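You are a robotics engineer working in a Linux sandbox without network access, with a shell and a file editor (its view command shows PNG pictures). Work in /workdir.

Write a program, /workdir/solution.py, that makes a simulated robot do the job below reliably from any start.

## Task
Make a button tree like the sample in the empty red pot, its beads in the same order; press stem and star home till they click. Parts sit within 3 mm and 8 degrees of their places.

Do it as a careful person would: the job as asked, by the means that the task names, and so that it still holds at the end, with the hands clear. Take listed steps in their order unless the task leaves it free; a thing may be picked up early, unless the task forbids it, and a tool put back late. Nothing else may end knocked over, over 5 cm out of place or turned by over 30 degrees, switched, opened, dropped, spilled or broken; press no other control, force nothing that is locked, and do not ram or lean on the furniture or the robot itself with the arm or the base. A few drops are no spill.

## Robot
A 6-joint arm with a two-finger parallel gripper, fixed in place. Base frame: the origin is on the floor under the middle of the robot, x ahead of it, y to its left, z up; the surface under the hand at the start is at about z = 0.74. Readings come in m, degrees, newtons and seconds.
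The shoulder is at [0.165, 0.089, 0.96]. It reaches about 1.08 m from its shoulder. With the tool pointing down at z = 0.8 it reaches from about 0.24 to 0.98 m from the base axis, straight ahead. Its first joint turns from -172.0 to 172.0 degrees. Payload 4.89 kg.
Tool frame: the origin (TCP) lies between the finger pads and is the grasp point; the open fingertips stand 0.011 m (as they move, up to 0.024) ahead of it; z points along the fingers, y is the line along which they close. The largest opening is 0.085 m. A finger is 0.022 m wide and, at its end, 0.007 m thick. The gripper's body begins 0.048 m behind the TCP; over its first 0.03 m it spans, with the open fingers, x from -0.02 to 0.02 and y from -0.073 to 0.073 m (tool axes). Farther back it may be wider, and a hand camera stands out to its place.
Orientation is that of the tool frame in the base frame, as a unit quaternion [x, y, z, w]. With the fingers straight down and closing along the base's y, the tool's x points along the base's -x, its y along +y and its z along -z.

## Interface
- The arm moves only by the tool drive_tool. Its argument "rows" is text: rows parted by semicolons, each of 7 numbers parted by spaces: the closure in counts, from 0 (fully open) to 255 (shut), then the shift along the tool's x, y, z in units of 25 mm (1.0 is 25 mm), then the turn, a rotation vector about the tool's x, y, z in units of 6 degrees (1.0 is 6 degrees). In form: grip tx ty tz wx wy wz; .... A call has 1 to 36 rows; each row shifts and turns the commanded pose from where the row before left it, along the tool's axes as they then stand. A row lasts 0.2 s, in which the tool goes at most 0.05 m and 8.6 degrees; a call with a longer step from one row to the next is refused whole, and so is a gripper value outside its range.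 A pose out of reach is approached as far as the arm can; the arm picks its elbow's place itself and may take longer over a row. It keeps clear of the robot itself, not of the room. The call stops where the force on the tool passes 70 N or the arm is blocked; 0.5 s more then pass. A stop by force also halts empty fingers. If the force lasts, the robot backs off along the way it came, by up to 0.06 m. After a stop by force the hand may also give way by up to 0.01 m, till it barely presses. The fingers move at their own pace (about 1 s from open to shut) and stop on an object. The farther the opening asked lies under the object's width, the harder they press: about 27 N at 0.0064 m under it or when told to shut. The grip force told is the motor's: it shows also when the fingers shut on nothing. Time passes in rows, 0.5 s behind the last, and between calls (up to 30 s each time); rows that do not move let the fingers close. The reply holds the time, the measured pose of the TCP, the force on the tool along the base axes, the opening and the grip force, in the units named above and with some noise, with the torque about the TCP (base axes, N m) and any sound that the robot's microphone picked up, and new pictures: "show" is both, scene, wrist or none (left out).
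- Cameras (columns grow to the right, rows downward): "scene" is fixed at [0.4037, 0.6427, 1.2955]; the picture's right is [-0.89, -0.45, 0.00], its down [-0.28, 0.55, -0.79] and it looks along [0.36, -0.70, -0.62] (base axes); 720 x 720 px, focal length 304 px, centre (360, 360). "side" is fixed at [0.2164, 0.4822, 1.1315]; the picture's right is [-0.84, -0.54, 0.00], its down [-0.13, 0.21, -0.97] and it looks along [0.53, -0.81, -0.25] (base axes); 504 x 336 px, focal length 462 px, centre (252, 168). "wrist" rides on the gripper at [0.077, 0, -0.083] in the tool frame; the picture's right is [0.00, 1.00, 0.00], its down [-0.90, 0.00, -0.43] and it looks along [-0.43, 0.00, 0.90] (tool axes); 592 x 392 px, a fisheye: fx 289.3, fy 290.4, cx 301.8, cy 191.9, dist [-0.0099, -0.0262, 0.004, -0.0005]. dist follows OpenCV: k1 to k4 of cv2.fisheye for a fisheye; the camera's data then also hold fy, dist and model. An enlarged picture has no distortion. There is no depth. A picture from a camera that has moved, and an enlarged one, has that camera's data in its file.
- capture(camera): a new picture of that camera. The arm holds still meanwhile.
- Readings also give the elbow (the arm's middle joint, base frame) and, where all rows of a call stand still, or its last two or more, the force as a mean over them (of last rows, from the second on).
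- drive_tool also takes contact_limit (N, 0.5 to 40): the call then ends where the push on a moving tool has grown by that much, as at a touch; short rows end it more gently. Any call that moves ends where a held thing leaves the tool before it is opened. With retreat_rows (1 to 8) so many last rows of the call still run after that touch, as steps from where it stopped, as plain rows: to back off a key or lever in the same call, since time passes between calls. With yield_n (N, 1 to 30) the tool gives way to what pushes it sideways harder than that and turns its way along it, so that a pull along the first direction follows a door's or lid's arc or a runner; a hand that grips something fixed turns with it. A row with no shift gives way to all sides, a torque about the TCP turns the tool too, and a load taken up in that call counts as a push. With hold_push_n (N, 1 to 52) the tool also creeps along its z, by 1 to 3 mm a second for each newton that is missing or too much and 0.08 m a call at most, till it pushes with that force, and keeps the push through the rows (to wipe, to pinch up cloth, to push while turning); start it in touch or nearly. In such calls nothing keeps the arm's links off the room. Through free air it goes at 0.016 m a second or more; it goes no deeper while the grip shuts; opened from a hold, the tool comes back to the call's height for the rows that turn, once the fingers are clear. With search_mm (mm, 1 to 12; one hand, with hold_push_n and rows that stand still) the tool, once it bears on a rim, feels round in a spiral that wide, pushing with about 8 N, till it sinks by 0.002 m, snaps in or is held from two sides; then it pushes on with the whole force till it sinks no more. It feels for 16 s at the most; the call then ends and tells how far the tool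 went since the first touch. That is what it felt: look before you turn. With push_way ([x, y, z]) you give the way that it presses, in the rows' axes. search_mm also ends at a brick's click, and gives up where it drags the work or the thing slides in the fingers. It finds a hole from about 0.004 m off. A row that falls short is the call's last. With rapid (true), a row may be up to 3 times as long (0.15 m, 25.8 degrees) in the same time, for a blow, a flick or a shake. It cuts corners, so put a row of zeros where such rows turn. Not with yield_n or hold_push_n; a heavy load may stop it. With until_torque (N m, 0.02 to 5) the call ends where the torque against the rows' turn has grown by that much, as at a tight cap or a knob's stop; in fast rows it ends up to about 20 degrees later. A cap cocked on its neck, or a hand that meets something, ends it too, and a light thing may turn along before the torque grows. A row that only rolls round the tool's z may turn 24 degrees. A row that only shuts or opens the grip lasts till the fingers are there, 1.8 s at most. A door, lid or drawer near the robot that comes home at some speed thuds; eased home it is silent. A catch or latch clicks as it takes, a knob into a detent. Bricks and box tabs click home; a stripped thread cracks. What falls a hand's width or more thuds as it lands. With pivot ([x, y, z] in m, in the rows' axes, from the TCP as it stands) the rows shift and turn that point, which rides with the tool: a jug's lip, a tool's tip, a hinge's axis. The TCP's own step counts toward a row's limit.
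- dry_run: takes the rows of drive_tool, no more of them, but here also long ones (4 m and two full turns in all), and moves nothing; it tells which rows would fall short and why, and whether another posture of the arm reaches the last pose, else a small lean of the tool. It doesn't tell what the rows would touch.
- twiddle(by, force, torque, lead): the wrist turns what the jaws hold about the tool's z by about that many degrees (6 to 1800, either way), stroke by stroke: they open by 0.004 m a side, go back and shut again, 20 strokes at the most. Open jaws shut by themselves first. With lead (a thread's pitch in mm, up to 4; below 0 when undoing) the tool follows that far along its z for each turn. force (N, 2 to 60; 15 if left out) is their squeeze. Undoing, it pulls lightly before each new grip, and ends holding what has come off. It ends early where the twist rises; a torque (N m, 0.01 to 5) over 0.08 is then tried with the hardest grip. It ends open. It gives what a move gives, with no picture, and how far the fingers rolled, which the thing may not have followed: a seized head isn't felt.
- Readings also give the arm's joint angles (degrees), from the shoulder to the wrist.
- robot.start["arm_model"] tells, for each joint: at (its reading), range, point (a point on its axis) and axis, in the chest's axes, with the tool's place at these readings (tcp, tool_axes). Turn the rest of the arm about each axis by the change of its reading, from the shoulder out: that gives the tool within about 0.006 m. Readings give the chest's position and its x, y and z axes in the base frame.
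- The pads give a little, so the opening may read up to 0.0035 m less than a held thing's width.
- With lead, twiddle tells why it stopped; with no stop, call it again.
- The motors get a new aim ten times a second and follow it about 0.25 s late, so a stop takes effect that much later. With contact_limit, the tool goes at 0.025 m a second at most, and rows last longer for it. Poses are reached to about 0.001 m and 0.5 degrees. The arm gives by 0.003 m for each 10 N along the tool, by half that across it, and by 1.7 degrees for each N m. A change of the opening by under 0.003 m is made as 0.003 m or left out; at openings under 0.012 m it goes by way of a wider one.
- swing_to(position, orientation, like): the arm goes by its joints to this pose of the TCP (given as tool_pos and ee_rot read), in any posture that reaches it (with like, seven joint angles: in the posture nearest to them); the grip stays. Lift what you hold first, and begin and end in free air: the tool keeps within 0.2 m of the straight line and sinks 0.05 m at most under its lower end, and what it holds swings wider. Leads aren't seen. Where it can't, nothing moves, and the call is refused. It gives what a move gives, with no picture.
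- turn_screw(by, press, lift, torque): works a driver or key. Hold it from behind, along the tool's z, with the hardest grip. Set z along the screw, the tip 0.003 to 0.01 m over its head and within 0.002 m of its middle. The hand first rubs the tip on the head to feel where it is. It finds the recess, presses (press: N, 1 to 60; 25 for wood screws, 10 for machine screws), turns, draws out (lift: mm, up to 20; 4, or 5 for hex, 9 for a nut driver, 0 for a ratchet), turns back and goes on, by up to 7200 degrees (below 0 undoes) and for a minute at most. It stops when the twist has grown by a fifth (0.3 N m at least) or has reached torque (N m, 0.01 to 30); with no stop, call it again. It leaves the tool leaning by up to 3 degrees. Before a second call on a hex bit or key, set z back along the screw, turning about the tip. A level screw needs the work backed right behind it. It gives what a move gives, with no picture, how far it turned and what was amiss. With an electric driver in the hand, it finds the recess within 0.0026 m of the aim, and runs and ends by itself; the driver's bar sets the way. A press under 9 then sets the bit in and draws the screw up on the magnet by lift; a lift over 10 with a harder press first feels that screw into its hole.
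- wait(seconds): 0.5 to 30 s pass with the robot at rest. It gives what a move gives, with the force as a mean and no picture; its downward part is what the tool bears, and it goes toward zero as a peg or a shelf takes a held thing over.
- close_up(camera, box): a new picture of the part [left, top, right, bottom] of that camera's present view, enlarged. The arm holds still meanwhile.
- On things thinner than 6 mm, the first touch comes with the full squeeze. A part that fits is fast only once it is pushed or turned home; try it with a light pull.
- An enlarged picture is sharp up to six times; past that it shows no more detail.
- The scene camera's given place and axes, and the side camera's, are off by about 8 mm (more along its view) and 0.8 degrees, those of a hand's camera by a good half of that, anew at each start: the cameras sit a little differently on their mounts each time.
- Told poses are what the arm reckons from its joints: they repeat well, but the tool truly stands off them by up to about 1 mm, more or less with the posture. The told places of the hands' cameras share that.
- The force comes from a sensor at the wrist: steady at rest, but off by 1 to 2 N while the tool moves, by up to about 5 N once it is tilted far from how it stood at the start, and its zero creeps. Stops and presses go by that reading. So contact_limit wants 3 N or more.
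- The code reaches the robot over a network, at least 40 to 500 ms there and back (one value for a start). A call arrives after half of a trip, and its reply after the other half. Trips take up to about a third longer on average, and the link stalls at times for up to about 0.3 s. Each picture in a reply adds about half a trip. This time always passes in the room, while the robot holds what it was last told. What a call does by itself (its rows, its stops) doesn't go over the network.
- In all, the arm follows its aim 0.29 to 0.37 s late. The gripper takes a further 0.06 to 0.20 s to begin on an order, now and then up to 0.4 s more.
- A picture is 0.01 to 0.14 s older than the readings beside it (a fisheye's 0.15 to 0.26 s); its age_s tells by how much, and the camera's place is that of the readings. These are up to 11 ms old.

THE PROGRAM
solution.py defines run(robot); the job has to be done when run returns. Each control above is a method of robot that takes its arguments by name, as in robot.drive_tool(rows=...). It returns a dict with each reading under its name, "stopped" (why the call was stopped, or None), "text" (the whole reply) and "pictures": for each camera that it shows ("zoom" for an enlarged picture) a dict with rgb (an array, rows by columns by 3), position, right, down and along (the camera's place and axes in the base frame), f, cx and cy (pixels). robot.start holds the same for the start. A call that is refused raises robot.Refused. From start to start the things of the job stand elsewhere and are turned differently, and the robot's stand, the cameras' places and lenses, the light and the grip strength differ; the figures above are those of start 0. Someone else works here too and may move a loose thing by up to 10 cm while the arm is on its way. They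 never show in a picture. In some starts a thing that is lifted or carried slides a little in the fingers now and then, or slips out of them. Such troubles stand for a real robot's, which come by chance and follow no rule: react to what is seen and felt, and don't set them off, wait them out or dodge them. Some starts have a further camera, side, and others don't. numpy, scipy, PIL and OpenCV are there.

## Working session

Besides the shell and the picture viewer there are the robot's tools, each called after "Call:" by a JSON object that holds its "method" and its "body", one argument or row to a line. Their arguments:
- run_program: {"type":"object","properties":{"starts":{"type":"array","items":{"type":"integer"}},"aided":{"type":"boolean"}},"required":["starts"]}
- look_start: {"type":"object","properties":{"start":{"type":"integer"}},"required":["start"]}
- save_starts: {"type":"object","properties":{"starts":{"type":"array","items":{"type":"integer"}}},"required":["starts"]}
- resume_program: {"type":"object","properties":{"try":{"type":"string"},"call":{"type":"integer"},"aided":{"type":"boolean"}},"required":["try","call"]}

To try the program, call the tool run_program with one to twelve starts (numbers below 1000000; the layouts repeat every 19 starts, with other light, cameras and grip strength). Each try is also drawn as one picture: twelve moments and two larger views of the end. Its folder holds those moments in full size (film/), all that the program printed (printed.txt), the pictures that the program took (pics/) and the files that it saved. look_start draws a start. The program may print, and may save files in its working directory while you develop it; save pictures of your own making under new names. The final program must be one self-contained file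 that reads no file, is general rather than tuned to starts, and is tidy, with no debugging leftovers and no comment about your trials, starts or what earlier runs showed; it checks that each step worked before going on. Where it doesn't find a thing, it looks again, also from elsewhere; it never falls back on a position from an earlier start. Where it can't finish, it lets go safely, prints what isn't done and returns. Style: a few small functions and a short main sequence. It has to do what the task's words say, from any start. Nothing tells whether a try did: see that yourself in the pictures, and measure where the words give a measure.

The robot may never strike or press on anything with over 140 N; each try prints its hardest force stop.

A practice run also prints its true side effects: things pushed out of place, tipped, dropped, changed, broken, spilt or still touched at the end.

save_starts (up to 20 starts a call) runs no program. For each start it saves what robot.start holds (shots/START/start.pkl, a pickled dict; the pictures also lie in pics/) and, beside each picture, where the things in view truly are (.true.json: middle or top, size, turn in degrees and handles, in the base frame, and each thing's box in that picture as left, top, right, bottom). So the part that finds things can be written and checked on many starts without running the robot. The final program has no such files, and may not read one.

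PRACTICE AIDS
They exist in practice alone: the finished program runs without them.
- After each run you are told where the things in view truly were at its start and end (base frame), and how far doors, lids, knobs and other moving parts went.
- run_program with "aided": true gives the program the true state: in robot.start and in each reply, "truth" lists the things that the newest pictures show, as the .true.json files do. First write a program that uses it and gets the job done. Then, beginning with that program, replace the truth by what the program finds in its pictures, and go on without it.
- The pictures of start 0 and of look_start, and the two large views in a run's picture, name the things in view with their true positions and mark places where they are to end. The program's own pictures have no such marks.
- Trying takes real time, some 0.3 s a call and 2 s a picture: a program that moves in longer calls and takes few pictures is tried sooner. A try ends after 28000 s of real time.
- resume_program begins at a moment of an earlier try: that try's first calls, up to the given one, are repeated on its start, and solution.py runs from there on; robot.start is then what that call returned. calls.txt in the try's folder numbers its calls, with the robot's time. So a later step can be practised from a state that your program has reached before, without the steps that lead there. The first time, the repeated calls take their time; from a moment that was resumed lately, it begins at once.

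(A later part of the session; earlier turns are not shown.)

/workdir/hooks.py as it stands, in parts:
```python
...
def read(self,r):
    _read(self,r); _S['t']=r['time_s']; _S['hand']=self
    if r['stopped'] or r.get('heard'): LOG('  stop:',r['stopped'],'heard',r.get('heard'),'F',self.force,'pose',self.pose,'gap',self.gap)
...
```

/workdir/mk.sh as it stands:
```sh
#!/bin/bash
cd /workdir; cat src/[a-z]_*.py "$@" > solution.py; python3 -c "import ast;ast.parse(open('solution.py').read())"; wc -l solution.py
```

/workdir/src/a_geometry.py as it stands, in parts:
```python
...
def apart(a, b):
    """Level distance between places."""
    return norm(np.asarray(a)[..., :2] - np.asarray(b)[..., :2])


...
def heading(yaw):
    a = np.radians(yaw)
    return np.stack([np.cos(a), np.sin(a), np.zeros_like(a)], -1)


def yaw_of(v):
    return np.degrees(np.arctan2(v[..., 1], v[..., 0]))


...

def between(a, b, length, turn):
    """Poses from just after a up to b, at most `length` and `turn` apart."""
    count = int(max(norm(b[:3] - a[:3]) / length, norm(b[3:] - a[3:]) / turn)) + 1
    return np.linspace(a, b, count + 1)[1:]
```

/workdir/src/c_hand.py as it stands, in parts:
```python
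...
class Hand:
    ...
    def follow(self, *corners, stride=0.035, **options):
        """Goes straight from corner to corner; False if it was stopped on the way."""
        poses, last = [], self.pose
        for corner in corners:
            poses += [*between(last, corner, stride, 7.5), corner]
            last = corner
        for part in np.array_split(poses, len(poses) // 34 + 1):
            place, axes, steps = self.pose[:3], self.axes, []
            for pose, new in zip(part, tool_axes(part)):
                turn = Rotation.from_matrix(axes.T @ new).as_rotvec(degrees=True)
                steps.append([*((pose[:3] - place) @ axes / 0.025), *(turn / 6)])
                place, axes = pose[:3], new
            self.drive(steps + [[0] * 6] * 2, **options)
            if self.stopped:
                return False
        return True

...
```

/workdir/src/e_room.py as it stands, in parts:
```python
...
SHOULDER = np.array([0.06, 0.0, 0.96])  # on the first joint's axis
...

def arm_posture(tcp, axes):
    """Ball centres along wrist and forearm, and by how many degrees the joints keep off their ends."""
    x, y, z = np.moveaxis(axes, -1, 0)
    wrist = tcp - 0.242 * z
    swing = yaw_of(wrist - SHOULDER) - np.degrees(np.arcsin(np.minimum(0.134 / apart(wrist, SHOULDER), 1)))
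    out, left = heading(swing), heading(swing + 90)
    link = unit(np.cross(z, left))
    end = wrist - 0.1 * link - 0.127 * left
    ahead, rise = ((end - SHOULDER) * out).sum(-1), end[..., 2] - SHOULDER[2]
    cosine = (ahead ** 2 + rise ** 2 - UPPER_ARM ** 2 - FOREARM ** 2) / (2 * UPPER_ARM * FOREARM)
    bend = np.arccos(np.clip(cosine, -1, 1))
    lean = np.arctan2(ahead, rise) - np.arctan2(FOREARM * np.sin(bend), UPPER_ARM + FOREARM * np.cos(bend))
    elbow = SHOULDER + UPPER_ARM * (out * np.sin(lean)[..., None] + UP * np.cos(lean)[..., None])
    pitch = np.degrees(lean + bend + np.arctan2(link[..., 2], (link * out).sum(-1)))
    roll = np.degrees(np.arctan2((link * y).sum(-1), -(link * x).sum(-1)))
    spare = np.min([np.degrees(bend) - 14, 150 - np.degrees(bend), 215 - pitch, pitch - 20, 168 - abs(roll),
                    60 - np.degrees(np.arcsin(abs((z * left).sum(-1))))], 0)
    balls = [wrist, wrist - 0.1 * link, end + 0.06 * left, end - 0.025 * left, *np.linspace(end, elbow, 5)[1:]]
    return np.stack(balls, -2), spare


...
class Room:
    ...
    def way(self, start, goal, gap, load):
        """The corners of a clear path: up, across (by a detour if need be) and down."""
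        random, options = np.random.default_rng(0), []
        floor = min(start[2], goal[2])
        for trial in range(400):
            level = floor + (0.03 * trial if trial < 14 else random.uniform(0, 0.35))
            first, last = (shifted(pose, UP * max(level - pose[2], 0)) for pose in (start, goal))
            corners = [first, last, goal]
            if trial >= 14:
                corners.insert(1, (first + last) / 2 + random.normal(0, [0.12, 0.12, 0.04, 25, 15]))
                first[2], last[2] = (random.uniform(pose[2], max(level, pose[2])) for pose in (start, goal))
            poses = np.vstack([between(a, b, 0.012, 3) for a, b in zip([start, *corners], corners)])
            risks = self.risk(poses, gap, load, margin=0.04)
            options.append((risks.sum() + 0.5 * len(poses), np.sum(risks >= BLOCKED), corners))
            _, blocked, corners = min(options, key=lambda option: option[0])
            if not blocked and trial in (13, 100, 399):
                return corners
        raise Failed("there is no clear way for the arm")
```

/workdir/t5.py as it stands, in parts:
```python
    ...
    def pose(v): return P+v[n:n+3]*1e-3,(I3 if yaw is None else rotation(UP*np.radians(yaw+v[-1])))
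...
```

```bash
cd /workdir && awk '/ add /{f=1} f' runs/010_start0/log.txt | cut -c1-200 | head -150
```

```text
 191.9 add ('stem', array([ 0.7166, -0.3752,  0.839 ])) call 76
 191.9 pick ('stem', array([ 0.7166, -0.3752,  0.839 ])) [ 0.4587 -0.269   0.786 ] call 76
 195.5 go [ 0.7166 -0.3752  0.9765  0.      0.    ] call 77
 199.6   fit#79 STEM m=0.60 at [ 0.7214 -0.3763  0.839 ] moved [ 4.8 -1.   0. ] ax [0. 0.] ERR [0.4 0.7 0. ] tilt 0
 210.3 press_home ('stem', array([ 0.7214, -0.3763,  0.839 ])) 0.762 11 call 83
 210.3 start_on call 83
 210.3 hover call 83
 210.3 go [ 0.4602 -0.2688  0.9791  0.      0.1141] call 83
 214.5   fit#80 POT m=0.73 at [ 0.4589 -0.2689  0.763 ] moved [0.2 0.1 0. ] ax [0. 0.] ERR [0.9 1.1 0. ] tilt 0
 214.5   fit#81 STEM m=0.60 at [ 0.4588 -0.2692  0.8966] moved [ 0.4  1.2 -0.4] ax [-0.1  0.5] ERR [ 0.8  0.8 -0.4] tilt 0
 218.0 lower [ 0.4589 -0.2689  0.781 ] 0.001 call 87
 221.5 lower [ 0.4588 -0.2693  0.767 ] 0.002 call 88
 224.2   stop: stopped in row 9: the force on the tool changed by as much as was asked; the commanded pose now lies on the row's line, as far along as the tool got heard None F [-0.15  0.83  3.98] pos
 224.2 lower [ 0.4588 -0.2693  0.753 ] 0.001 11 call 89
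 227.9   stop: stopped in row 15: the force on the tool changed by as much as was asked; the commanded pose now lies on the row's line, as far along as the tool got heard snap F [ 0.3 -0.3  1.6] pose 
 229.7 release ('stem', array([ 0.7214, -0.3763,  0.839 ])) 0.855 call 91
 233.7 add ('reel', array([ 0.9185, -0.0987,  0.753 ])) call 93
 233.7 pick ('reel', array([ 0.9185, -0.0987,  0.753 ])) [ 0.4589 -0.2689  0.948 ] call 93
 235.3 go [ 0.9185 -0.0987  0.8097  0.      0.    ] call 94
 241.1   fit#82 REEL m=0.76 at [ 0.9188 -0.0982  0.753 ] moved [0.3 0.5 0. ] ax [0. 0.] ERR [0.8 0.8 0. ] tilt 0
 251.0 thread ('reel', array([ 0.9188, -0.0982,  0.753 ])) call 100
 251.0 start_on call 100
 251.0 hover call 100
 251.0 go [ 0.4857 -0.269   1.0026  0.      0.2292] call 100
 256.4   fit#83 STEM m=0.48 at [ 0.459  -0.2701  0.855 ] moved [ 0.1 -1.2  0. ] ax [0. 0.] ERR [1.  0.9 0. ] tilt 0
 256.4   fit#84 REEL m=0.65 at [ 0.4869 -0.2674  0.9809] moved [-0.1  0.9  0.2] ax [ 0.6 -0.7] ERR [ 0.9  0.6 -0.1] tilt 1
 260.2 lower [ 0.459  -0.2701  0.943 ] 0.001 call 104
 263.6 lower [ 0.4589 -0.2689  0.8696] 0.003 call 105
 270.1 release ('reel', array([ 0.9188, -0.0982,  0.753 ])) 0.799 call 106
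 271.6   stop: None heard thud F [-0.33 -0.33  0.6 ] pose [ 0.4593 -0.2708  0.907   0.      0.573 ] gap 0.0456
 274.6   fit#85 REEL m=0.63 at [ 0.4591 -0.2701  0.7991] moved [ 0.1 -1.2  0.1] ax [0. 0.] ERR [0.1 0.9 0.1] tilt 0
 274.6 add ('button', array([ 0.8113, -0.5075,  0.7445])) call 109
 274.6 pick ('button', array([ 0.8113, -0.5075,  0.7445])) [ 0.459  -0.2701  0.948 ] call 109
 276.9 go [  0.8111  -0.5074   0.7916 -50.      10.    ] call 110
 282.4   fit#86 B58 m=0.71 at [ 0.8115 -0.5071  0.7445] moved [0.3 0.5 0. ] ax [0. 0.] ERR [ 0.5  0.9 -0.5] tilt 0
 292.1 thread ('button', array([ 0.8115, -0.5071,  0.7445])) call 116
 292.1 start_on call 116
 292.1 hover call 116
 292.1 go [ 0.4995 -0.2701  0.9887  0.     10.2147] call 116
 293.8   stop: stopped in row 4: the held thing left the tool; the commanded pose is now the measured one heard None F [0.7 0.1 0.2] pose [  0.7728  -0.476    0.8469 -43.8531  10.6083] gap 0.0456
 293.8 !!! go Failed: the button slipped out
 293.8 !!! hover Failed: the button slipped out
 293.8 !!! start_on Failed: the button slipped out
 293.8 !!! thread Failed: the button slipped out
 293.8 find_again ('button', array([ 0.8115, -0.5071,  0.7445])) call 117
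 293.8 survey call 117
 293.8 go [ 0.5   0.    1.18  0.   15.  ] call 117
 300.0 go [  0.5792  -0.1318   1.1231   0.     -10.    ] call 119
 303.8 go [  0.5792  -0.3632   1.1231   0.     -10.    ] call 121
 308.0 go [  0.7889  -0.355    1.1206 -10.       0.    ] call 123
 312.0 go [ 0.8215 -0.1318  1.1233  0.     -5.    ] call 125
 316.2    -> [ 0.293 -0.597] [1.089 0.604] [ 0.6975 -0.2475  0.74  ]
 316.2 identify [ 0.8125 -0.5025  0.74  ] 0.026871577440463694 call 127
 316.2 go [  0.7662  -0.4857   0.9707 -20.      10.    ] call 127
 322.4   fit#87 B58 m=0.73 at [ 0.8149 -0.5011  0.7445] moved [2.4 1.4 0. ] ax [0. 0.] ERR [-0.1  0.9 -0.5] tilt 0
 322.4   fit#88 B50 m=0.44 at [ 0.8149 -0.5011  0.7445] moved [2.4 1.4 0. ] ax [0. 0.] ERR [-0.1  0.9 -0.5] tilt 0
 322.4   fit#89 B43 m=0.18 at [ 0.8129 -0.5149  0.7445] moved [  0.4 -12.4   0. ] ax [0. 0.] ERR [ -2.1 -12.9  -0.5] tilt 0
 322.4    -> button [0.19 0.52 0.29]
 322.4 identify [ 0.7025 -0.3925  0.74  ] 0.028259221260787205 call 129
 322.4 identify [ 0.99 -0.45  0.74] 0.030543276405524022 call 129
 322.4 identify [ 1.01   -0.2725  0.74  ] 0.029508504428760296 call 129
 322.4 identify [ 1.045  -0.2675  0.74  ] 0.02976570433682922 call 129
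 322.4 identify [ 1.005 -0.225  0.74 ] 0.008984122802767572 call 129
 322.4 identify [ 1.035 -0.21   0.74 ] 0.010458025474767707 call 129
 322.4 identify [ 1.     -0.1525  0.74  ] 0.029937735118489087 call 129
 322.4 identify [0.815  0.0325 0.74  ] 0.05029208402640236 call 129
 322.4 pick ('button', array([ 0.8149, -0.5011,  0.7445])) [ 0.459  -0.2701  0.948 ] call 129
 325.4 go [  0.8141  -0.4996   0.7909 -60.       5.    ] call 130
 329.4   fit#90 B58 m=0.69 at [ 0.8155 -0.501   0.7445] moved [0.6 0.1 0. ] ax [0. 0.] ERR [ 0.5  1.  -0.5] tilt 0
 339.1 thread ('button', array([ 0.8155, -0.501 ,  0.7445])) call 136
 339.1 start_on call 136
 339.1 hover call 136
 339.1 go [ 0.498  -0.2701  0.9881  0.      5.1918] call 136
 344.1   fit#91 STEM m=0.53 at [ 0.4597 -0.2686  0.855 ] moved [0.7 1.5 0. ] ax [0. 0.] ERR [0.7 1.4 0. ] tilt 0
 344.1   fit#92 B58 m=0.74 at [ 0.4999 -0.2699  0.9683] moved [ 1.3  1.4 -1. ] ax [0.1 0.2] ERR [ 0.9  1.1 -0.7] tilt 0
 348.1 lower [ 0.4597 -0.2686  0.943 ] 0.001 call 140
 351.7 lower [ 0.4589 -0.2689  0.8824] 0.003 call 141
 357.4 release ('button', array([ 0.8155, -0.501 ,  0.7445])) 0.8165000000000001 call 142
 361.9   fit#93 B58 m=0.52 at [ 0.4597 -0.2702  0.8152] moved [ 0.8 -1.3 -1.3] ax [0. 0.] ERR [ 1.7  0.8 -0.8] tilt 0
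 361.9 add ('bead', array([ 0.7628, -0.2878,  0.748 ])) call 145
 361.9 pick ('bead', array([ 0.7628, -0.2878,  0.748 ])) [ 0.4597 -0.2686  0.948 ] call 145
 364.4 go [ 0.7628 -0.2878  0.8018  0.      0.    ] call 146
 369.3   fit#94 BEAD m=0.69 at [ 0.7632 -0.2873  0.748 ] moved [0.4 0.4 0. ] ax [0. 0.] ERR [0.2 0.7 0. ] tilt 0
 379.3 thread ('bead', array([ 0.7632, -0.2873,  0.748 ])) call 152
 379.3 start_on call 152
 379.3 hover call 152
 379.3 go [ 0.4816 -0.2686  0.9918  0.      0.2292] call 152
 383.7   fit#95 STEM m=0.48 at [ 0.4597 -0.27    0.855 ] moved [ 0.  -1.3  0. ] ax [0. 0.] ERR [0.7 1.  0. ] tilt 0
 383.7   fit#96 BEAD m=0.70 at [ 0.4807 -0.269   0.9751] moved [-0.8  1.1  1.1] ax [0.5 0.5] ERR [-0.3  1.   1.1] tilt 1
 387.2 lower [ 0.4597 -0.27    0.943 ] 0.001 call 156
 390.7 lower [ 0.4589 -0.2689  0.8812] 0.003 call 157
 396.5 release ('bead', array([ 0.7632, -0.2873,  0.748 ])) 0.8290000000000001 call 158
 401.0   fit#97 BEAD m=0.50 at [ 0.4587 -0.2698  0.8309] moved [-0.2 -0.8  1.9] ax [0. 0.] ERR [-0.3  1.2  1.9] tilt 0
 401.0 add ('button', array([ 0.565 , -0.2668,  0.7445])) call 161
 401.0 pick ('button', array([ 0.565 , -0.2668,  0.7445])) [ 0.4597 -0.27    0.948 ] call 161
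 403.3 go [  0.565   -0.2668   0.7916 -30.       0.    ] call 162
 407.5   fit#98 B50 m=0.75 at [ 0.5653 -0.2663  0.7445] moved [0.3 0.5 0. ] ax [0. 0.] ERR [ 0.3  0.7 -0.5] tilt 0
 417.0 thread ('button', array([ 0.5653, -0.2663,  0.7445])) call 168
 417.0 start_on call 168
 417.0 hover call 168
 417.0 go [ 0.4969 -0.27    0.9891  0.     -0.1107] call 168
 420.8   fit#99 STEM m=0.51 at [ 0.4598 -0.2698  0.855 ] moved [0.1 0.2 0. ] ax [0. 0.] ERR [0.8 1.2 0. ] tilt 0
 420.8   fit#100 B50 m=0.74 at [ 0.497  -0.2688  0.9703] moved [ 0.9  1.4 -0.3] ax [ 0.  -0.1] ERR [ 1.   1.2 -0.7] tilt 0
 424.8 lower [ 0.4598 -0.2698  0.943 ] 0.001 call 172
 428.2 lower [ 0.4589 -0.2689  0.8826] 0.003 call 173
 433.9 release ('button', array([ 0.5653, -0.2663,  0.7445])) 0.8415000000000001 call 174
 438.2   fit#101 B50 m=0.57 at [ 0.4579 -0.2705  0.8411] moved [-1.  -1.5 -0.4] ax [0. 0.] ERR [0.9 0.5 0.1] tilt 0
 438.2 add ('bead', array([ 0.8553, -0.0994,  0.748 ])) call 177
 438.2 pick ('bead', array([ 0.8553, -0.0994,  0.748 ])) [ 0.4598 -0.2698  0.948 ] call 177
 440.7 go [ 0.8553 -0.0994  0.8018  0.      0.    ] call 178
 446.2   fit#102 BEAD m=0.62 at [ 0.8557 -0.0992  0.748 ] moved [0.3 0.2 0. ] ax [0. 0.] ERR [0.7 0.8 0. ] tilt 0
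 456.0 thread ('bead', array([ 0.8557, -0.0992,  0.748 ])) call 184
 456.0 start_on call 184
 456.0 hover call 184
 456.0 go [ 0.4818 -0.2698  0.992   0.      0.1145] call 184
 461.0   fit#103 STEM m=0.52 at [ 0.4581 -0.2705  0.855 ] moved [-1.8 -0.7  0. ] ax [0. 0.] ERR [0.1 0.5 0. ] tilt 0
 461.0   fit#104 BEAD m=0.64 at [ 0.4806 -0.2691  0.976 ] moved [-1.7  1.2  1.2] ax [1.3 0. ] ERR [-0.4  0.9  1. ] tilt 0
 464.7 lower [ 0.4581 -0.2705  0.943 ] 0.001 call 188
 468.1 lower [ 0.4589 -0.2689  0.8812] 0.003 call 189
 473.8 release ('bead', array([ 0.8557, -0.0992,  0.748 ])) 0.8540000000000001 call 190
 478.3   fit#105 BEAD m=0.46 at [ 0.4585 -0.2695  0.8564] moved [-0.4 -0.6  2.4] ax [0. 0.] ERR [-0.5  1.5  2.4] tilt 0
 478.3 add ('button', array([ 0.7996, -0.412 ,  0.7445])) call 193
 478.3 pick ('button', array([ 0.7996, -0.412 ,  0.7445])) [ 0.4581 -0.2705  0.948 ] call 193
 480.5 go [ 0.7996 -0.412   0.7927  0.      0.    ] call 194
 485.7   fit#106 B43 m=0.75 at [ 0.8    -0.4114  0.7445] moved [0.3 0.6 0. ] ax [0. 0.] ERR [ 1.   0.6 -0.5] tilt 0
 495.4 thread ('button', array([ 0.8   , -0.4114,  0.7445])) call 200
 495.4 start_on call 200
 495.4 hover call 200
 495.4 go [ 0.492  -0.2705  0.9901  0.     -0.4587] call 200
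 499.2   stop: stopped in row 14: the held thing left the tool; the commanded pose is now the measured one heard thud F [0.  0.1 0.5] pose [ 0.4926 -0.273   0.9886  0.1139 -0.2288] gap 0.0283
 499.2 !!! go Failed: the button slipped out
 499.2 !!! hover Failed: the button slipped out
 499.2 !!! start_on Failed: the button slipped out
 499.2 !!! thread Failed: the button slipped out
 499.2 find_again ('button', array([ 0.8   , -0.4114,  0.7445])) call 201
 499.2 survey call 201
 499.2 go [ 0.5   0.    1.18  0.   15.  ] call 201
 503.6 go [  0.5792  -0.1318   1.1231   0.     -10.    ] call 203
 507.4 go [  0.5792  -0.3632   1.1231   0.     -10.    ] call 205
 511.6 go [  0.7889  -0.355    1.1206 -10.       0.    ] call 207
 515.9 go [ 0.8215 -0.1318  1.1233  0.     -5.    ] call 209
 520.1    -> [ 0.293 -0.597] [1.089 0.604] [ 0.6975 -0.2475  0.74  ]
 520.1 identify [ 0.705 -0.39   0.74 ] 0.028546824651646478 call 211
 520.1 go [ 0.6761 -0.39    0.9741  0.      5.    ] call 211
 525.9   fit#107 B58 m=0.11 at [ 0.6991 -0.3972  0.7445] moved [-5.9 -7.2  0. ] ax [0. 0.] ERR [106.1  40.8   0.5] tilt 0
 525.9   fit#108 B50 m=0.08 at [ 0.7025 -0.3889  0.7445] moved [-2.5  1.1  0. ] ax [0. 0.] ERR [109.5  49.1   0.5] tilt 0
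 525.9   fit#109 B43 m=0.09 at [ 0.6959 -0.3914  0.7445] moved [-9.1 -1.4  0. ] ax [0. 0.] ERR [102.9  46.6   0.5] tilt 0
 525.9 identify [ 0.9925 -0.455   0.74  ] 0.03171338597283446 call 213
 525.9 identify [ 1.005  -0.3075  0.74  ] 0.009750629444116352 call 213
 525.9 identify [ 1.0275 -0.33    0.74  ] 0.007424568374803081 call 213
```

View /workdir/runs/010_start0/film.png

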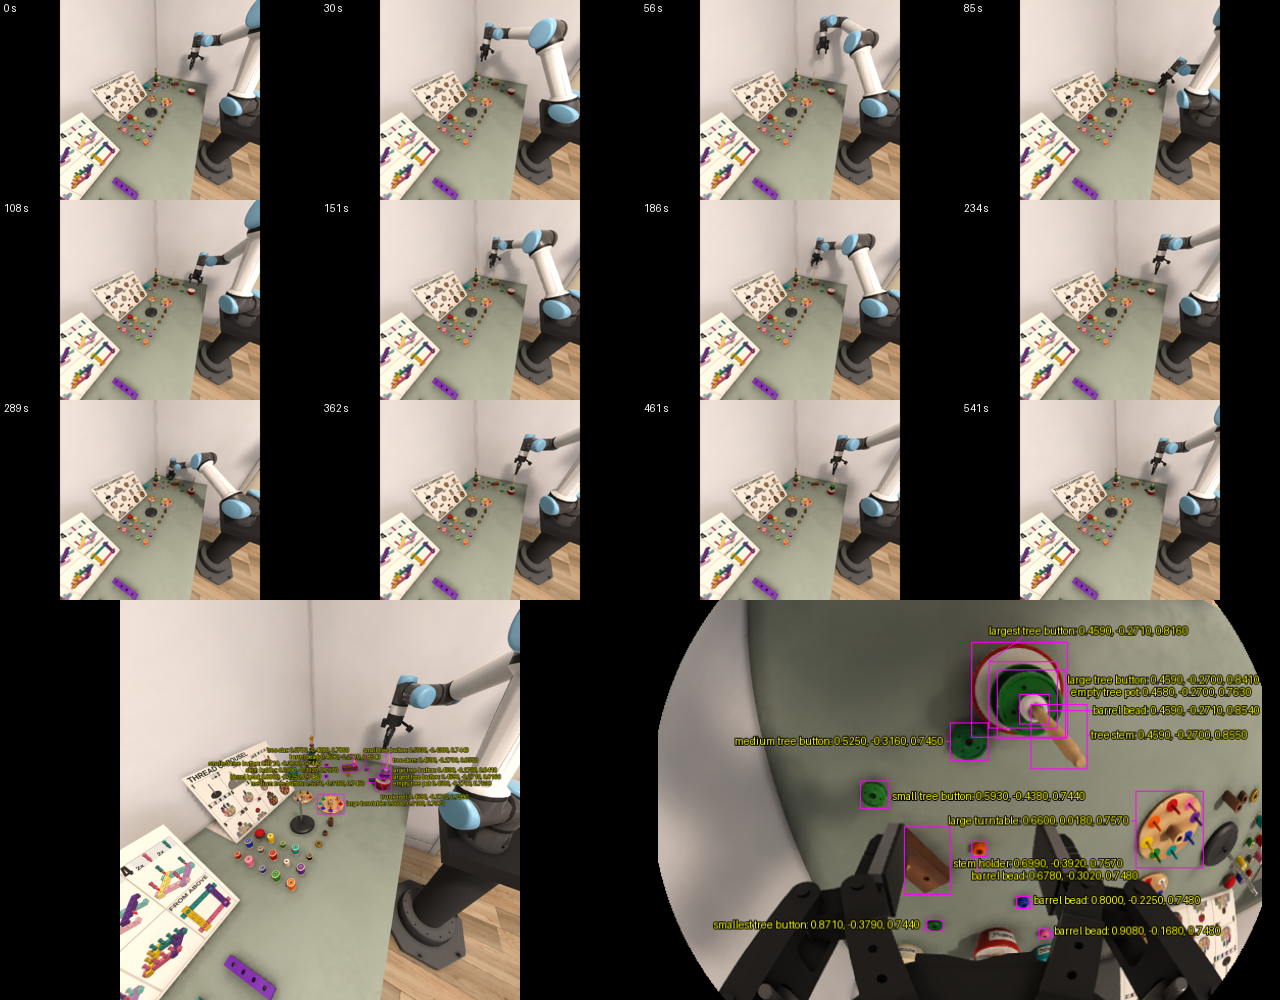

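```bash
cd /workdir && tail -n 62 runs/010_start0/log.txt | cut -c1-200 | grep -v "^ *File\|^ *~\|^    " | head -50; ls runs; grep -l "left the tool" runs/*/printed.txt runs/*/log.txt runs/*/calls.txt 2>/dev/null
```

```text
 525.9 go [ 0.4936 -0.3175  0.9741  0.      5.    ] call 213
 530.8   fit#110 REEL m=0.27 at [ 0.52   -0.3134  0.753 ] moved [-2.5  4.1  0. ] ax [0. 0.] ERR [ 61.  -42.4 -46. ] tilt 0
 530.8   fit#111 B58 m=0.25 at [ 0.5249 -0.3155  0.7445] moved [2.4 2.  0. ] ax [0. 0.] ERR [-0.1  0.5 -0.5] tilt 0
 530.8   fit#112 B50 m=0.39 at [ 0.525  -0.3157  0.7445] moved [2.5 1.8 0. ] ax [0. 0.] ERR [-0.   0.3 -0.5] tilt 0
 530.8   fit#113 B43 m=0.75 at [ 0.5249 -0.3156  0.7445] moved [2.4 1.9 0. ] ax [0. 0.] ERR [-0.1  0.4 -0.5] tilt 0
 530.8   fit#114 B36 m=0.45 at [ 0.5249 -0.3154  0.7445] moved [2.4 2.1 0. ] ax [0. 0.] ERR [-0.1  0.6 -0.5] tilt 0
 530.8   fit#115 B29 m=0.31 at [ 0.5249 -0.3156  0.7445] moved [2.4 1.9 0. ] ax [0. 0.] ERR [-0.1  0.4 -0.5] tilt 0
 530.8    -> button [0.18 0.53 0.29]
 530.8 identify [ 1.0475 -0.1975  0.74  ] 0.005043778743530841 call 215
 530.8 identify [ 1.0475 -0.195   0.74  ] 0.005043778743530841 call 215
 530.8 identify [ 1.05   -0.1975  0.74  ] 0.005043778743530841 call 215
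 530.8 identify [ 1.05  -0.195  0.74 ] 0.005043778743530841 call 215
 530.8 identify [ 1.0025 -0.145   0.74  ] 0.034467060424753615 call 215
 530.8 identify [ 1.07   -0.1925  0.74  ] 0.004883772833895192 call 215
 530.8 identify [0.815 0.03  0.74 ] 0.052769411785281196 call 215
 530.8 pick ('button', array([ 0.5249, -0.3156,  0.7445])) [ 0.4581 -0.2705  0.948 ] call 215
 534.7 go [  0.5256  -0.3159   0.7943 160.      10.    ] call 216
 534.7 !!! go Failed: there is no clear way for the arm
 534.7 !!! pick Failed: there is no clear way for the arm
 534.7 pick ('button', array([ 0.5249, -0.3156,  0.7445])) [ 0.4581 -0.2705  0.948 ] call 216
 537.0 go [  0.5256  -0.3159   0.7943 160.      10.    ] call 217
 537.0 !!! go Failed: there is no clear way for the arm
 537.0 !!! pick Failed: there is no clear way for the arm
 537.0 pick ('button', array([ 0.5249, -0.3156,  0.7445])) [ 0.4581 -0.2705  0.948 ] call 217
 538.9 go [  0.5256  -0.3159   0.7943 160.      10.    ] call 218
 538.9 !!! go Failed: there is no clear way for the arm
 538.9 !!! pick Failed: there is no clear way for the arm
 538.9 pick ('button', array([ 0.5249, -0.3156,  0.7445])) [ 0.4581 -0.2705  0.948 ] call 218
 540.6 go [  0.5256  -0.3159   0.7943 160.      10.    ] call 219
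 540.6 !!! go Failed: there is no clear way for the arm
 540.6 !!! pick Failed: there is no clear way for the arm
 540.6 !!! add Failed: there is no clear way for the arm
 540.6 Traceback (most recent call last):
<run_path>.Failed: there is no clear way for the arm

 540.6 END cpu 53 calls 219
002_start0
003_start4
004_start0
005_start4
006_start19
006_start20
006_start21
006_start22
006_start24
006_start25
007_start24
008_start14
009_start21
009_start27
010_start0
runs/007_start24/log.txt
runs/010_start0/log.txt
```

```bash
cd /workdir && sed -n 108,122p runs/010_start0/calls.txt | cut -c1-420; cat e4.py | head -80
```

```text
108 274.6 s drive_tool
109 274.9 s close_up
110 276.9 s drive_tool
111 282.4 s drive_tool
112 282.7 s close_up
113 284.9 s drive_tool
114 287.7 s drive_tool
115 289.4 s drive_tool
116 292.1 s drive_tool
117 293.8 s drive_tool
118 300.0 s drive_tool
119 300.2 s capture
120 303.8 s drive_tool
121 304.1 s capture
122 308.0 s drive_tool
def tipz(w): return 0.011+np.sqrt(0.0575**2-(0.037-(0.085-w)/2)**2)-0.044
def near(a,name,p):
    c=[t for t in a.truth if t['name']==name]
    return min(c,key=lambda t:np.linalg.norm(np.array(t['centre'])-p)) if c else None
def rep(a,name,P,tag):
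    t=near(a,name,P)
    if t: print('  ',tag,'t%.0f'%a.r['time_s'],t['centre'],'tilt',t['tilt'],'tool',(a.R.T@(np.array(t['centre'])-a.p)*1e3).round(0),'gap',a.r['finger_gap'],a.r['grip_force'])
    return t
def bearing(p): return np.degrees(np.arctan2(p[1],p[0]-0.06))
def run(robot):
    a=Arm(robot); log=[]
    a.go((0.5,-0.1,1.18),ori(0,15),show='both'); log=[a.r]
    T={}
    for r in log:
        for t in r['truth']: T[(t['name'],round(t['centre'][0],2),round(t['centre'][1],2))]=t
    T=list(T.values())
    stem=np.array([t for t in T if t['name']=='tree stem'][0]['centre']); pot=np.array([t for t in T if t['name']=='empty tree pot'][0]['centre'])
    ok=[t for t in T if any(k in t['name'] for k in ('bead','button','reel')) and np.hypot(t['centre'][0]-.06,t['centre'][1])<0.76 and t['centre'][1]>stem[1]+0.1 and np.linalg.norm(np.array(t['centre'][:2])-pot[:2])>0.11]
    for t in (ok*6)[:18]:
        name=t['name']; P=np.array(t['centre']); D,_,H=t['size']; print('==',name,P)
        R=ori(bearing(P)); a.grip=counts(D+0.02)
        a.go([P[0],P[1],0.88],R,show='wrist'); t=near(a,name,P); P=np.array(t['centre'])
        if t['tilt']>5: print('tilted',t); continue
        G=np.array([P[0],P[1],0.7415+max(0,H-0.016)+tipz(D)])
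        a.go(G,R); a.set_grip(255)
        for q,tag in [([G[0],G[1],1.0],'up'),([0.6,-0.15,1.0],'over'),(G+[0,0,0.05],'back')]:
            r=a.go(q,R,show='wrist'); rep(a,name,a.p+[0,0,-0.02],tag)
            if a.r['finger_gap']<D-0.004 or r['stopped']:
                print(r['text']); robot.wait(seconds=3); a.note(robot.capture(camera='wrist')); print([(t['centre'],t['tilt']) for t in a.truth if t['name']==name]); break
        else: a.go(G,R,step=0.004,contact_limit=4)
        a.set_grip(counts(D+0.02)); a.go([a.p[0],a.p[1],0.88],R)
```

```bash
cd /workdir && ls runs/002_start0 runs/004_start0; wc -l runs/00[2-5]*/printed.txt runs/00[2-5]*/log.txt; cut -c1-170 runs/007_start24/log.txt | grep -v "^$" | grep "==\|up \|over \|back \|left the" | head -75
```

```text
runs/002_start0:
calls.txt
film
film.png
pics
printed.txt
solution.py

runs/004_start0:
calls.txt
film
film.png
pics
printed.txt
solution.py
    6 runs/002_start0/printed.txt
   54 runs/004_start0/printed.txt
  221 runs/005_start4/printed.txt
  281 total
== trunk reel [ 0.602 -0.156  0.753]
   up t13 [0.602, -0.156, 0.978] tilt 0 tool [-0. -0. 22.] gap 0.0296 37.5
   over t14 [0.599, -0.15, 0.978] tilt 0 tool [ 1.  0. 22.] gap 0.0296 37.8
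   back t17 [0.602, -0.156, 0.803] tilt 0 tool [-0. -0. 22.] gap 0.0296 37.5
== barrel bead [ 0.527 -0.102  0.748]
   up t34 [0.526, -0.102, 0.983] tilt 0 tool [ 0. -0. 18.] gap 0.0192 37.8
   over t36 [0.6, -0.15, 0.982] tilt 0 tool [ 0.  0. 18.] gap 0.0192 37.3
   back t39 [0.526, -0.102, 0.798] tilt 0 tool [ 0. -0. 19.] gap 0.0192 38.2
== large tree button [ 0.56  -0.322  0.745]
   up t57 [0.559, -0.322, 0.982] tilt 0 tool [ 0. -1. 19.] gap 0.0501 36.9
   over t60 [0.6, -0.149, 0.982] tilt 0 tool [ 0.  0. 19.] gap 0.0501 37.2
   back t63 [0.56, -0.322, 0.794] tilt 0 tool [-0.  0. 19.] gap 0.0501 37.2
== medium tree button [ 0.71  -0.27   0.745]
   up t81 [0.71, -0.27, 0.981] tilt 0 tool [-0. -0. 20.] gap 0.0428 36.6
   over t84 [0.6, -0.151, 0.981] tilt 0 tool [-0. -0. 20.] gap 0.0428 37.4
   back t87 [0.71, -0.27, 0.795] tilt 0 tool [-0.  0. 20.] gap 0.0428 37.1
== small tree button [ 0.369 -0.343  0.744]
   up t105 [0.369, -0.343, 0.98] tilt 0 tool [ 0.  0. 22.] gap 0.0356 38.2
   over t108 [0.6, -0.15, 0.98] tilt 0 tool [ 0. -0. 22.] gap 0.0356 37.7
   back t111 [0.369, -0.343, 0.794] tilt 0 tool [ 1. -0. 22.] gap 0.0356 37.7
== barrel bead [ 0.514 -0.198  0.748]
   up t129 [0.513, -0.198, 0.982] tilt 0 tool [ 2. -0. 20.] gap 0.0192 38.2
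   over t131 [0.599, -0.15, 0.981] tilt 0 tool [ 2. -0. 21.] gap 0.0192 37.4
   back t134 [0.513, -0.199, 0.798] tilt 0 tool [ 1. -0. 21.] gap 0.0192 37.8
== barrel bead [ 0.63  -0.322  0.748]
   up t151 [0.629, -0.322, 0.982] tilt 0 tool [ 2. -0. 21.] gap 0.0189 37.5
   over t154 [0.599, -0.151, 0.982] tilt 0 tool [ 1. -1. 21.] gap 0.0189 37.8
   back t157 [0.63, -0.323, 0.798] tilt 0 tool [ 1. -0. 20.] gap 0.0189 37.9
== trunk reel [ 0.602 -0.156  0.753]
   up t174 [0.601, -0.157, 0.978] tilt 0 tool [ 2. -0. 26.] gap 0.0296 37.8
   over t176 [0.6, -0.151, 0.978] tilt 0 tool [ 1.  0. 26.] gap 0.0296 37.7
   back t179 [0.601, -0.157, 0.803] tilt 0 tool [ 1. -1. 26.] gap 0.0296 38.1
== barrel bead [ 0.527 -0.102  0.748]
   up t195 [0.526, -0.103, 0.982] tilt 0 tool [ 2. -0. 22.] gap 0.0192 37.8
   over t198 [0.599, -0.151, 0.982] tilt 0 tool [ 2. -0. 22.] gap 0.0192 38.2
   back t200 [0.526, -0.103, 0.798] tilt 0 tool [ 1. -0. 22.] gap 0.0192 37.8
== large tree button [ 0.56  -0.322  0.745]
   up t218 [0.56, -0.322, 0.745] tilt 0 tool [  2.   0. 113.] gap 0.0 30.0
stopped in row 3: the held thing left the tool; the commanded pose is now the measured one
== medium tree button [ 0.71  -0.27   0.745]
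   up t236 [0.71, -0.271, 0.981] tilt 0 tool [-0. -0. 19.] gap 0.0428 37.2
   over t239 [0.6, -0.15, 0.981] tilt 0 tool [-0. -0. 18.] gap 0.0428 37.7
   back t242 [0.709, -0.271, 0.795] tilt 0 tool [ 0. -1. 18.] gap 0.0428 37.2
== small tree button [ 0.369 -0.343  0.744]
   up t261 [0.37, -0.343, 0.979] tilt 0 tool [-1.  0. 21.] gap 0.0356 36.3
   over t264 [0.601, -0.15, 0.979] tilt 0 tool [-2.  0. 21.] gap 0.0356 37.0
   back t268 [0.37, -0.343, 0.793] tilt 0 tool [-2.  0. 22.] gap 0.0356 36.4
== barrel bead [ 0.514 -0.198  0.748]
   up t285 [0.514, -0.198, 0.982] tilt 0 tool [-2. -1. 19.] gap 0.0189 37.8
   over t287 [0.601, -0.149, 0.982] tilt 0 tool [-1.  0. 19.] gap 0.0189 38.0
   back t290 [0.514, -0.197, 0.798] tilt 0 tool [-2. -0. 19.] gap 0.0189 37.9
== barrel bead [ 0.63  -0.322  0.748]
   up t307 [0.63, -0.321, 0.982] tilt 0 tool [ 0.  0. 20.] gap 0.0189 38.0
   over t310 [0.6, -0.149, 0.981] tilt 0 tool [ 0.  0. 20.] gap 0.0189 37.6
   back t313 [0.63, -0.322, 0.798] tilt 0 tool [-0. -0. 19.] gap 0.0189 37.7
== trunk reel [ 0.602 -0.156  0.753]
   up t330 [0.602, -0.156, 0.978] tilt 0 tool [-1. -0. 24.] gap 0.0296 38.1
   over t332 [0.601, -0.149, 0.978] tilt 0 tool [-1. -0. 24.] gap 0.0296 38.0
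   back t335 [0.602, -0.156, 0.803] tilt 0 tool [-1. -0. 24.] gap 0.0296 38.5
== barrel bead [ 0.527 -0.102  0.748]
   up t352 [0.475, -0.089, 0.748] tilt 0 tool [ 54.   1. 255.] gap 0.0 30.2
== large tree button [ 0.56  -0.322  0.745]
   up t371 [0.56, -0.321, 0.982] tilt 0 tool [-0. -1. 21.] gap 0.0501 36.8
   over t374 [0.601, -0.149, 0.982] tilt 0 tool [-1. -0. 21.] gap 0.0501 37.0
   back t376 [0.56, -0.321, 0.794] tilt 0 tool [-0. -0. 21.] gap 0.0501 36.3
== medium tree button [ 0.71  -0.27   0.745]
   up t394 [0.71, -0.27, 0.981] tilt 0 tool [ 0. -0. 22.] gap 0.0428 37.2
   over t397 [0.6, -0.149, 0.98] tilt 0 tool [-0. -0. 23.] gap 0.0428 37.6
   back t400 [0.709, -0.27, 0.794] tilt 0 tool [ 0. -1. 23.] gap 0.0428 37.6wc: 'runs/00[2-5]*/log.txt': No such file or directory
```

```bash
cd /workdir && cat e3.py | head -90; tail -n 70 runs/004_start0/log.txt 2>/dev/null| cut -c1-170
```

```text
def tipz(w): return 0.011+np.sqrt(0.0575**2-(0.037-(0.085-w)/2)**2)-0.044
def near(a,name,p):
    c=[t for t in a.truth if t['name']==name]
    return min(c,key=lambda t:np.linalg.norm(np.array(t['centre'])-p)) if c else None
def rep(a,name,P,tag):
    t=near(a,name,P)
    if t: print('  ',tag,'t%.0f'%a.r['time_s'],t['centre'],'tilt',t['tilt'],'tool',(a.R.T@(np.array(t['centre'])-a.p)*1e3).round(0),'gap',a.r['finger_gap'],a.r['grip_force'])
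    return t
def bearing(p): return np.degrees(np.arctan2(p[1],p[0]-0.06))
def run(robot):
    a=Arm(robot); log=[]
    for p,yaw,tilt in [((0.5,0,1.18),0,15),((0.36,-0.15,1.15),0,0),((0.66,-0.2,1.15),0,5),((0.72,0.05,1.15),0,5),((0.62,-0.2,1.15),-70,-10)]:
        a.go(p,ori(yaw,tilt),show='wrist',still=2); log.append(a.r)
    a.go((0.55,-0.12,1.05),ori(0,35),show='wrist',still=2); log.append(a.r)
    log.append(robot.close_up(camera='wrist',box=[170,50,430,310]))
    pickle.dump(log,open('survey.pkl','wb'))
    T={}
    for r in log:
        for t in r['truth']: T[(t['name'],round(t['centre'][0],2),round(t['centre'][1],2))]=t
    T=list(T.values())
    stem=np.array([t for t in T if t['name']=='tree stem'][0]['centre']); pot=np.array([t for t in T if t['name']=='empty tree pot'][0]['centre'])
    ok=[t for t in T if any(k in t['name'] for k in ('bead','button','reel')) and np.hypot(t['centre'][0]-.06,t['centre'][1])<0.76 and t['centre'][1]>stem[1]+0.1 and np.linalg.norm(np.array(t['centre'][:2])-pot[:2])>0.11]
    for t in (ok*3)[:5]:
        name=t['name']; P=np.array(t['centre']); D,_,H=t['size']; print('==',name,P)
        R=ori(bearing(P)); a.grip=counts(D+0.02)
        a.go([P[0],P[1],1.02],R,show='wrist'); t=rep(a,name,P,'above'); P=np.array(t['centre'])
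        if t['tilt']>5: continue
        G=np.array([P[0],P[1],0.7415+max(0,H-0.016)+tipz(D)])
        a.go(G,R); a.set_grip(255)
        a.go([G[0],G[1],1.02],R); a.go([pot[0],pot[1],1.02],ori(bearing(pot)),show='wrist'); rep(a,name,a.p,'carried')
        a.go([G[0],G[1],1.02],R); a.go(G+[0,0,0.03],R,show='wrist'); rep(a,name,a.p,'back')
        if a.r['finger_gap']>D-0.004: a.go(G,R,contact_limit=5)
        a.set_grip(counts(D+0.02)); a.go([G[0],G[1],1.02],R)
```

```bash
cd /workdir && python3 - <<'E'
import re
def sub(f,a,b):
    s=open(f).read(); assert s.count(a)==1,(f,a,s.count(a)); open(f,'w').write(s.replace(a,b))
sub('src/c_hand.py',"""        poses, last = [], self.pose
""","""        poses, last = [], wound(self.pose, corners[0][3])
""")
sub('src/a_geometry.py',"""def between(a, b""",'''def wound(pose, yaw):
    """The same pose, with its yaw within half a turn of the given one."""
    return np.r_[pose[:3], yaw + (pose[3] - yaw + 180) % 360 - 180, pose[4]]


def between(a, b''')
sub('src/e_room.py',"""def arm_posture(tcp, axes):""",'''def arm_heading(wrist):
    return yaw_of(wrist - SHOULDER) - np.degrees(np.arcsin(np.minimum(0.134 / apart(wrist, SHOULDER), 1)))


def arm_posture(tcp, axes):''')
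sub('src/e_room.py',"""    swing = yaw_of(wrist - SHOULDER) - np.degrees(np.arcsin(np.minimum(0.134 / apart(wrist, SHOULDER), 1)))
    out, left = heading(swing), heading(swing + 90)
""","""    out, left = heading(arm_heading(wrist)), heading(arm_heading(wrist) + 90)
""")
sub('src/e_room.py',"""        random, options = np.random.default_rng(0), []
""","""        start, goal = (wound(pose, arm_heading(pose[:3])) for pose in (start, goal))
        random, options = np.random.default_rng(0), []
""")
E
./mk.sh hooks.py
```

```text
1107 solution.py
```

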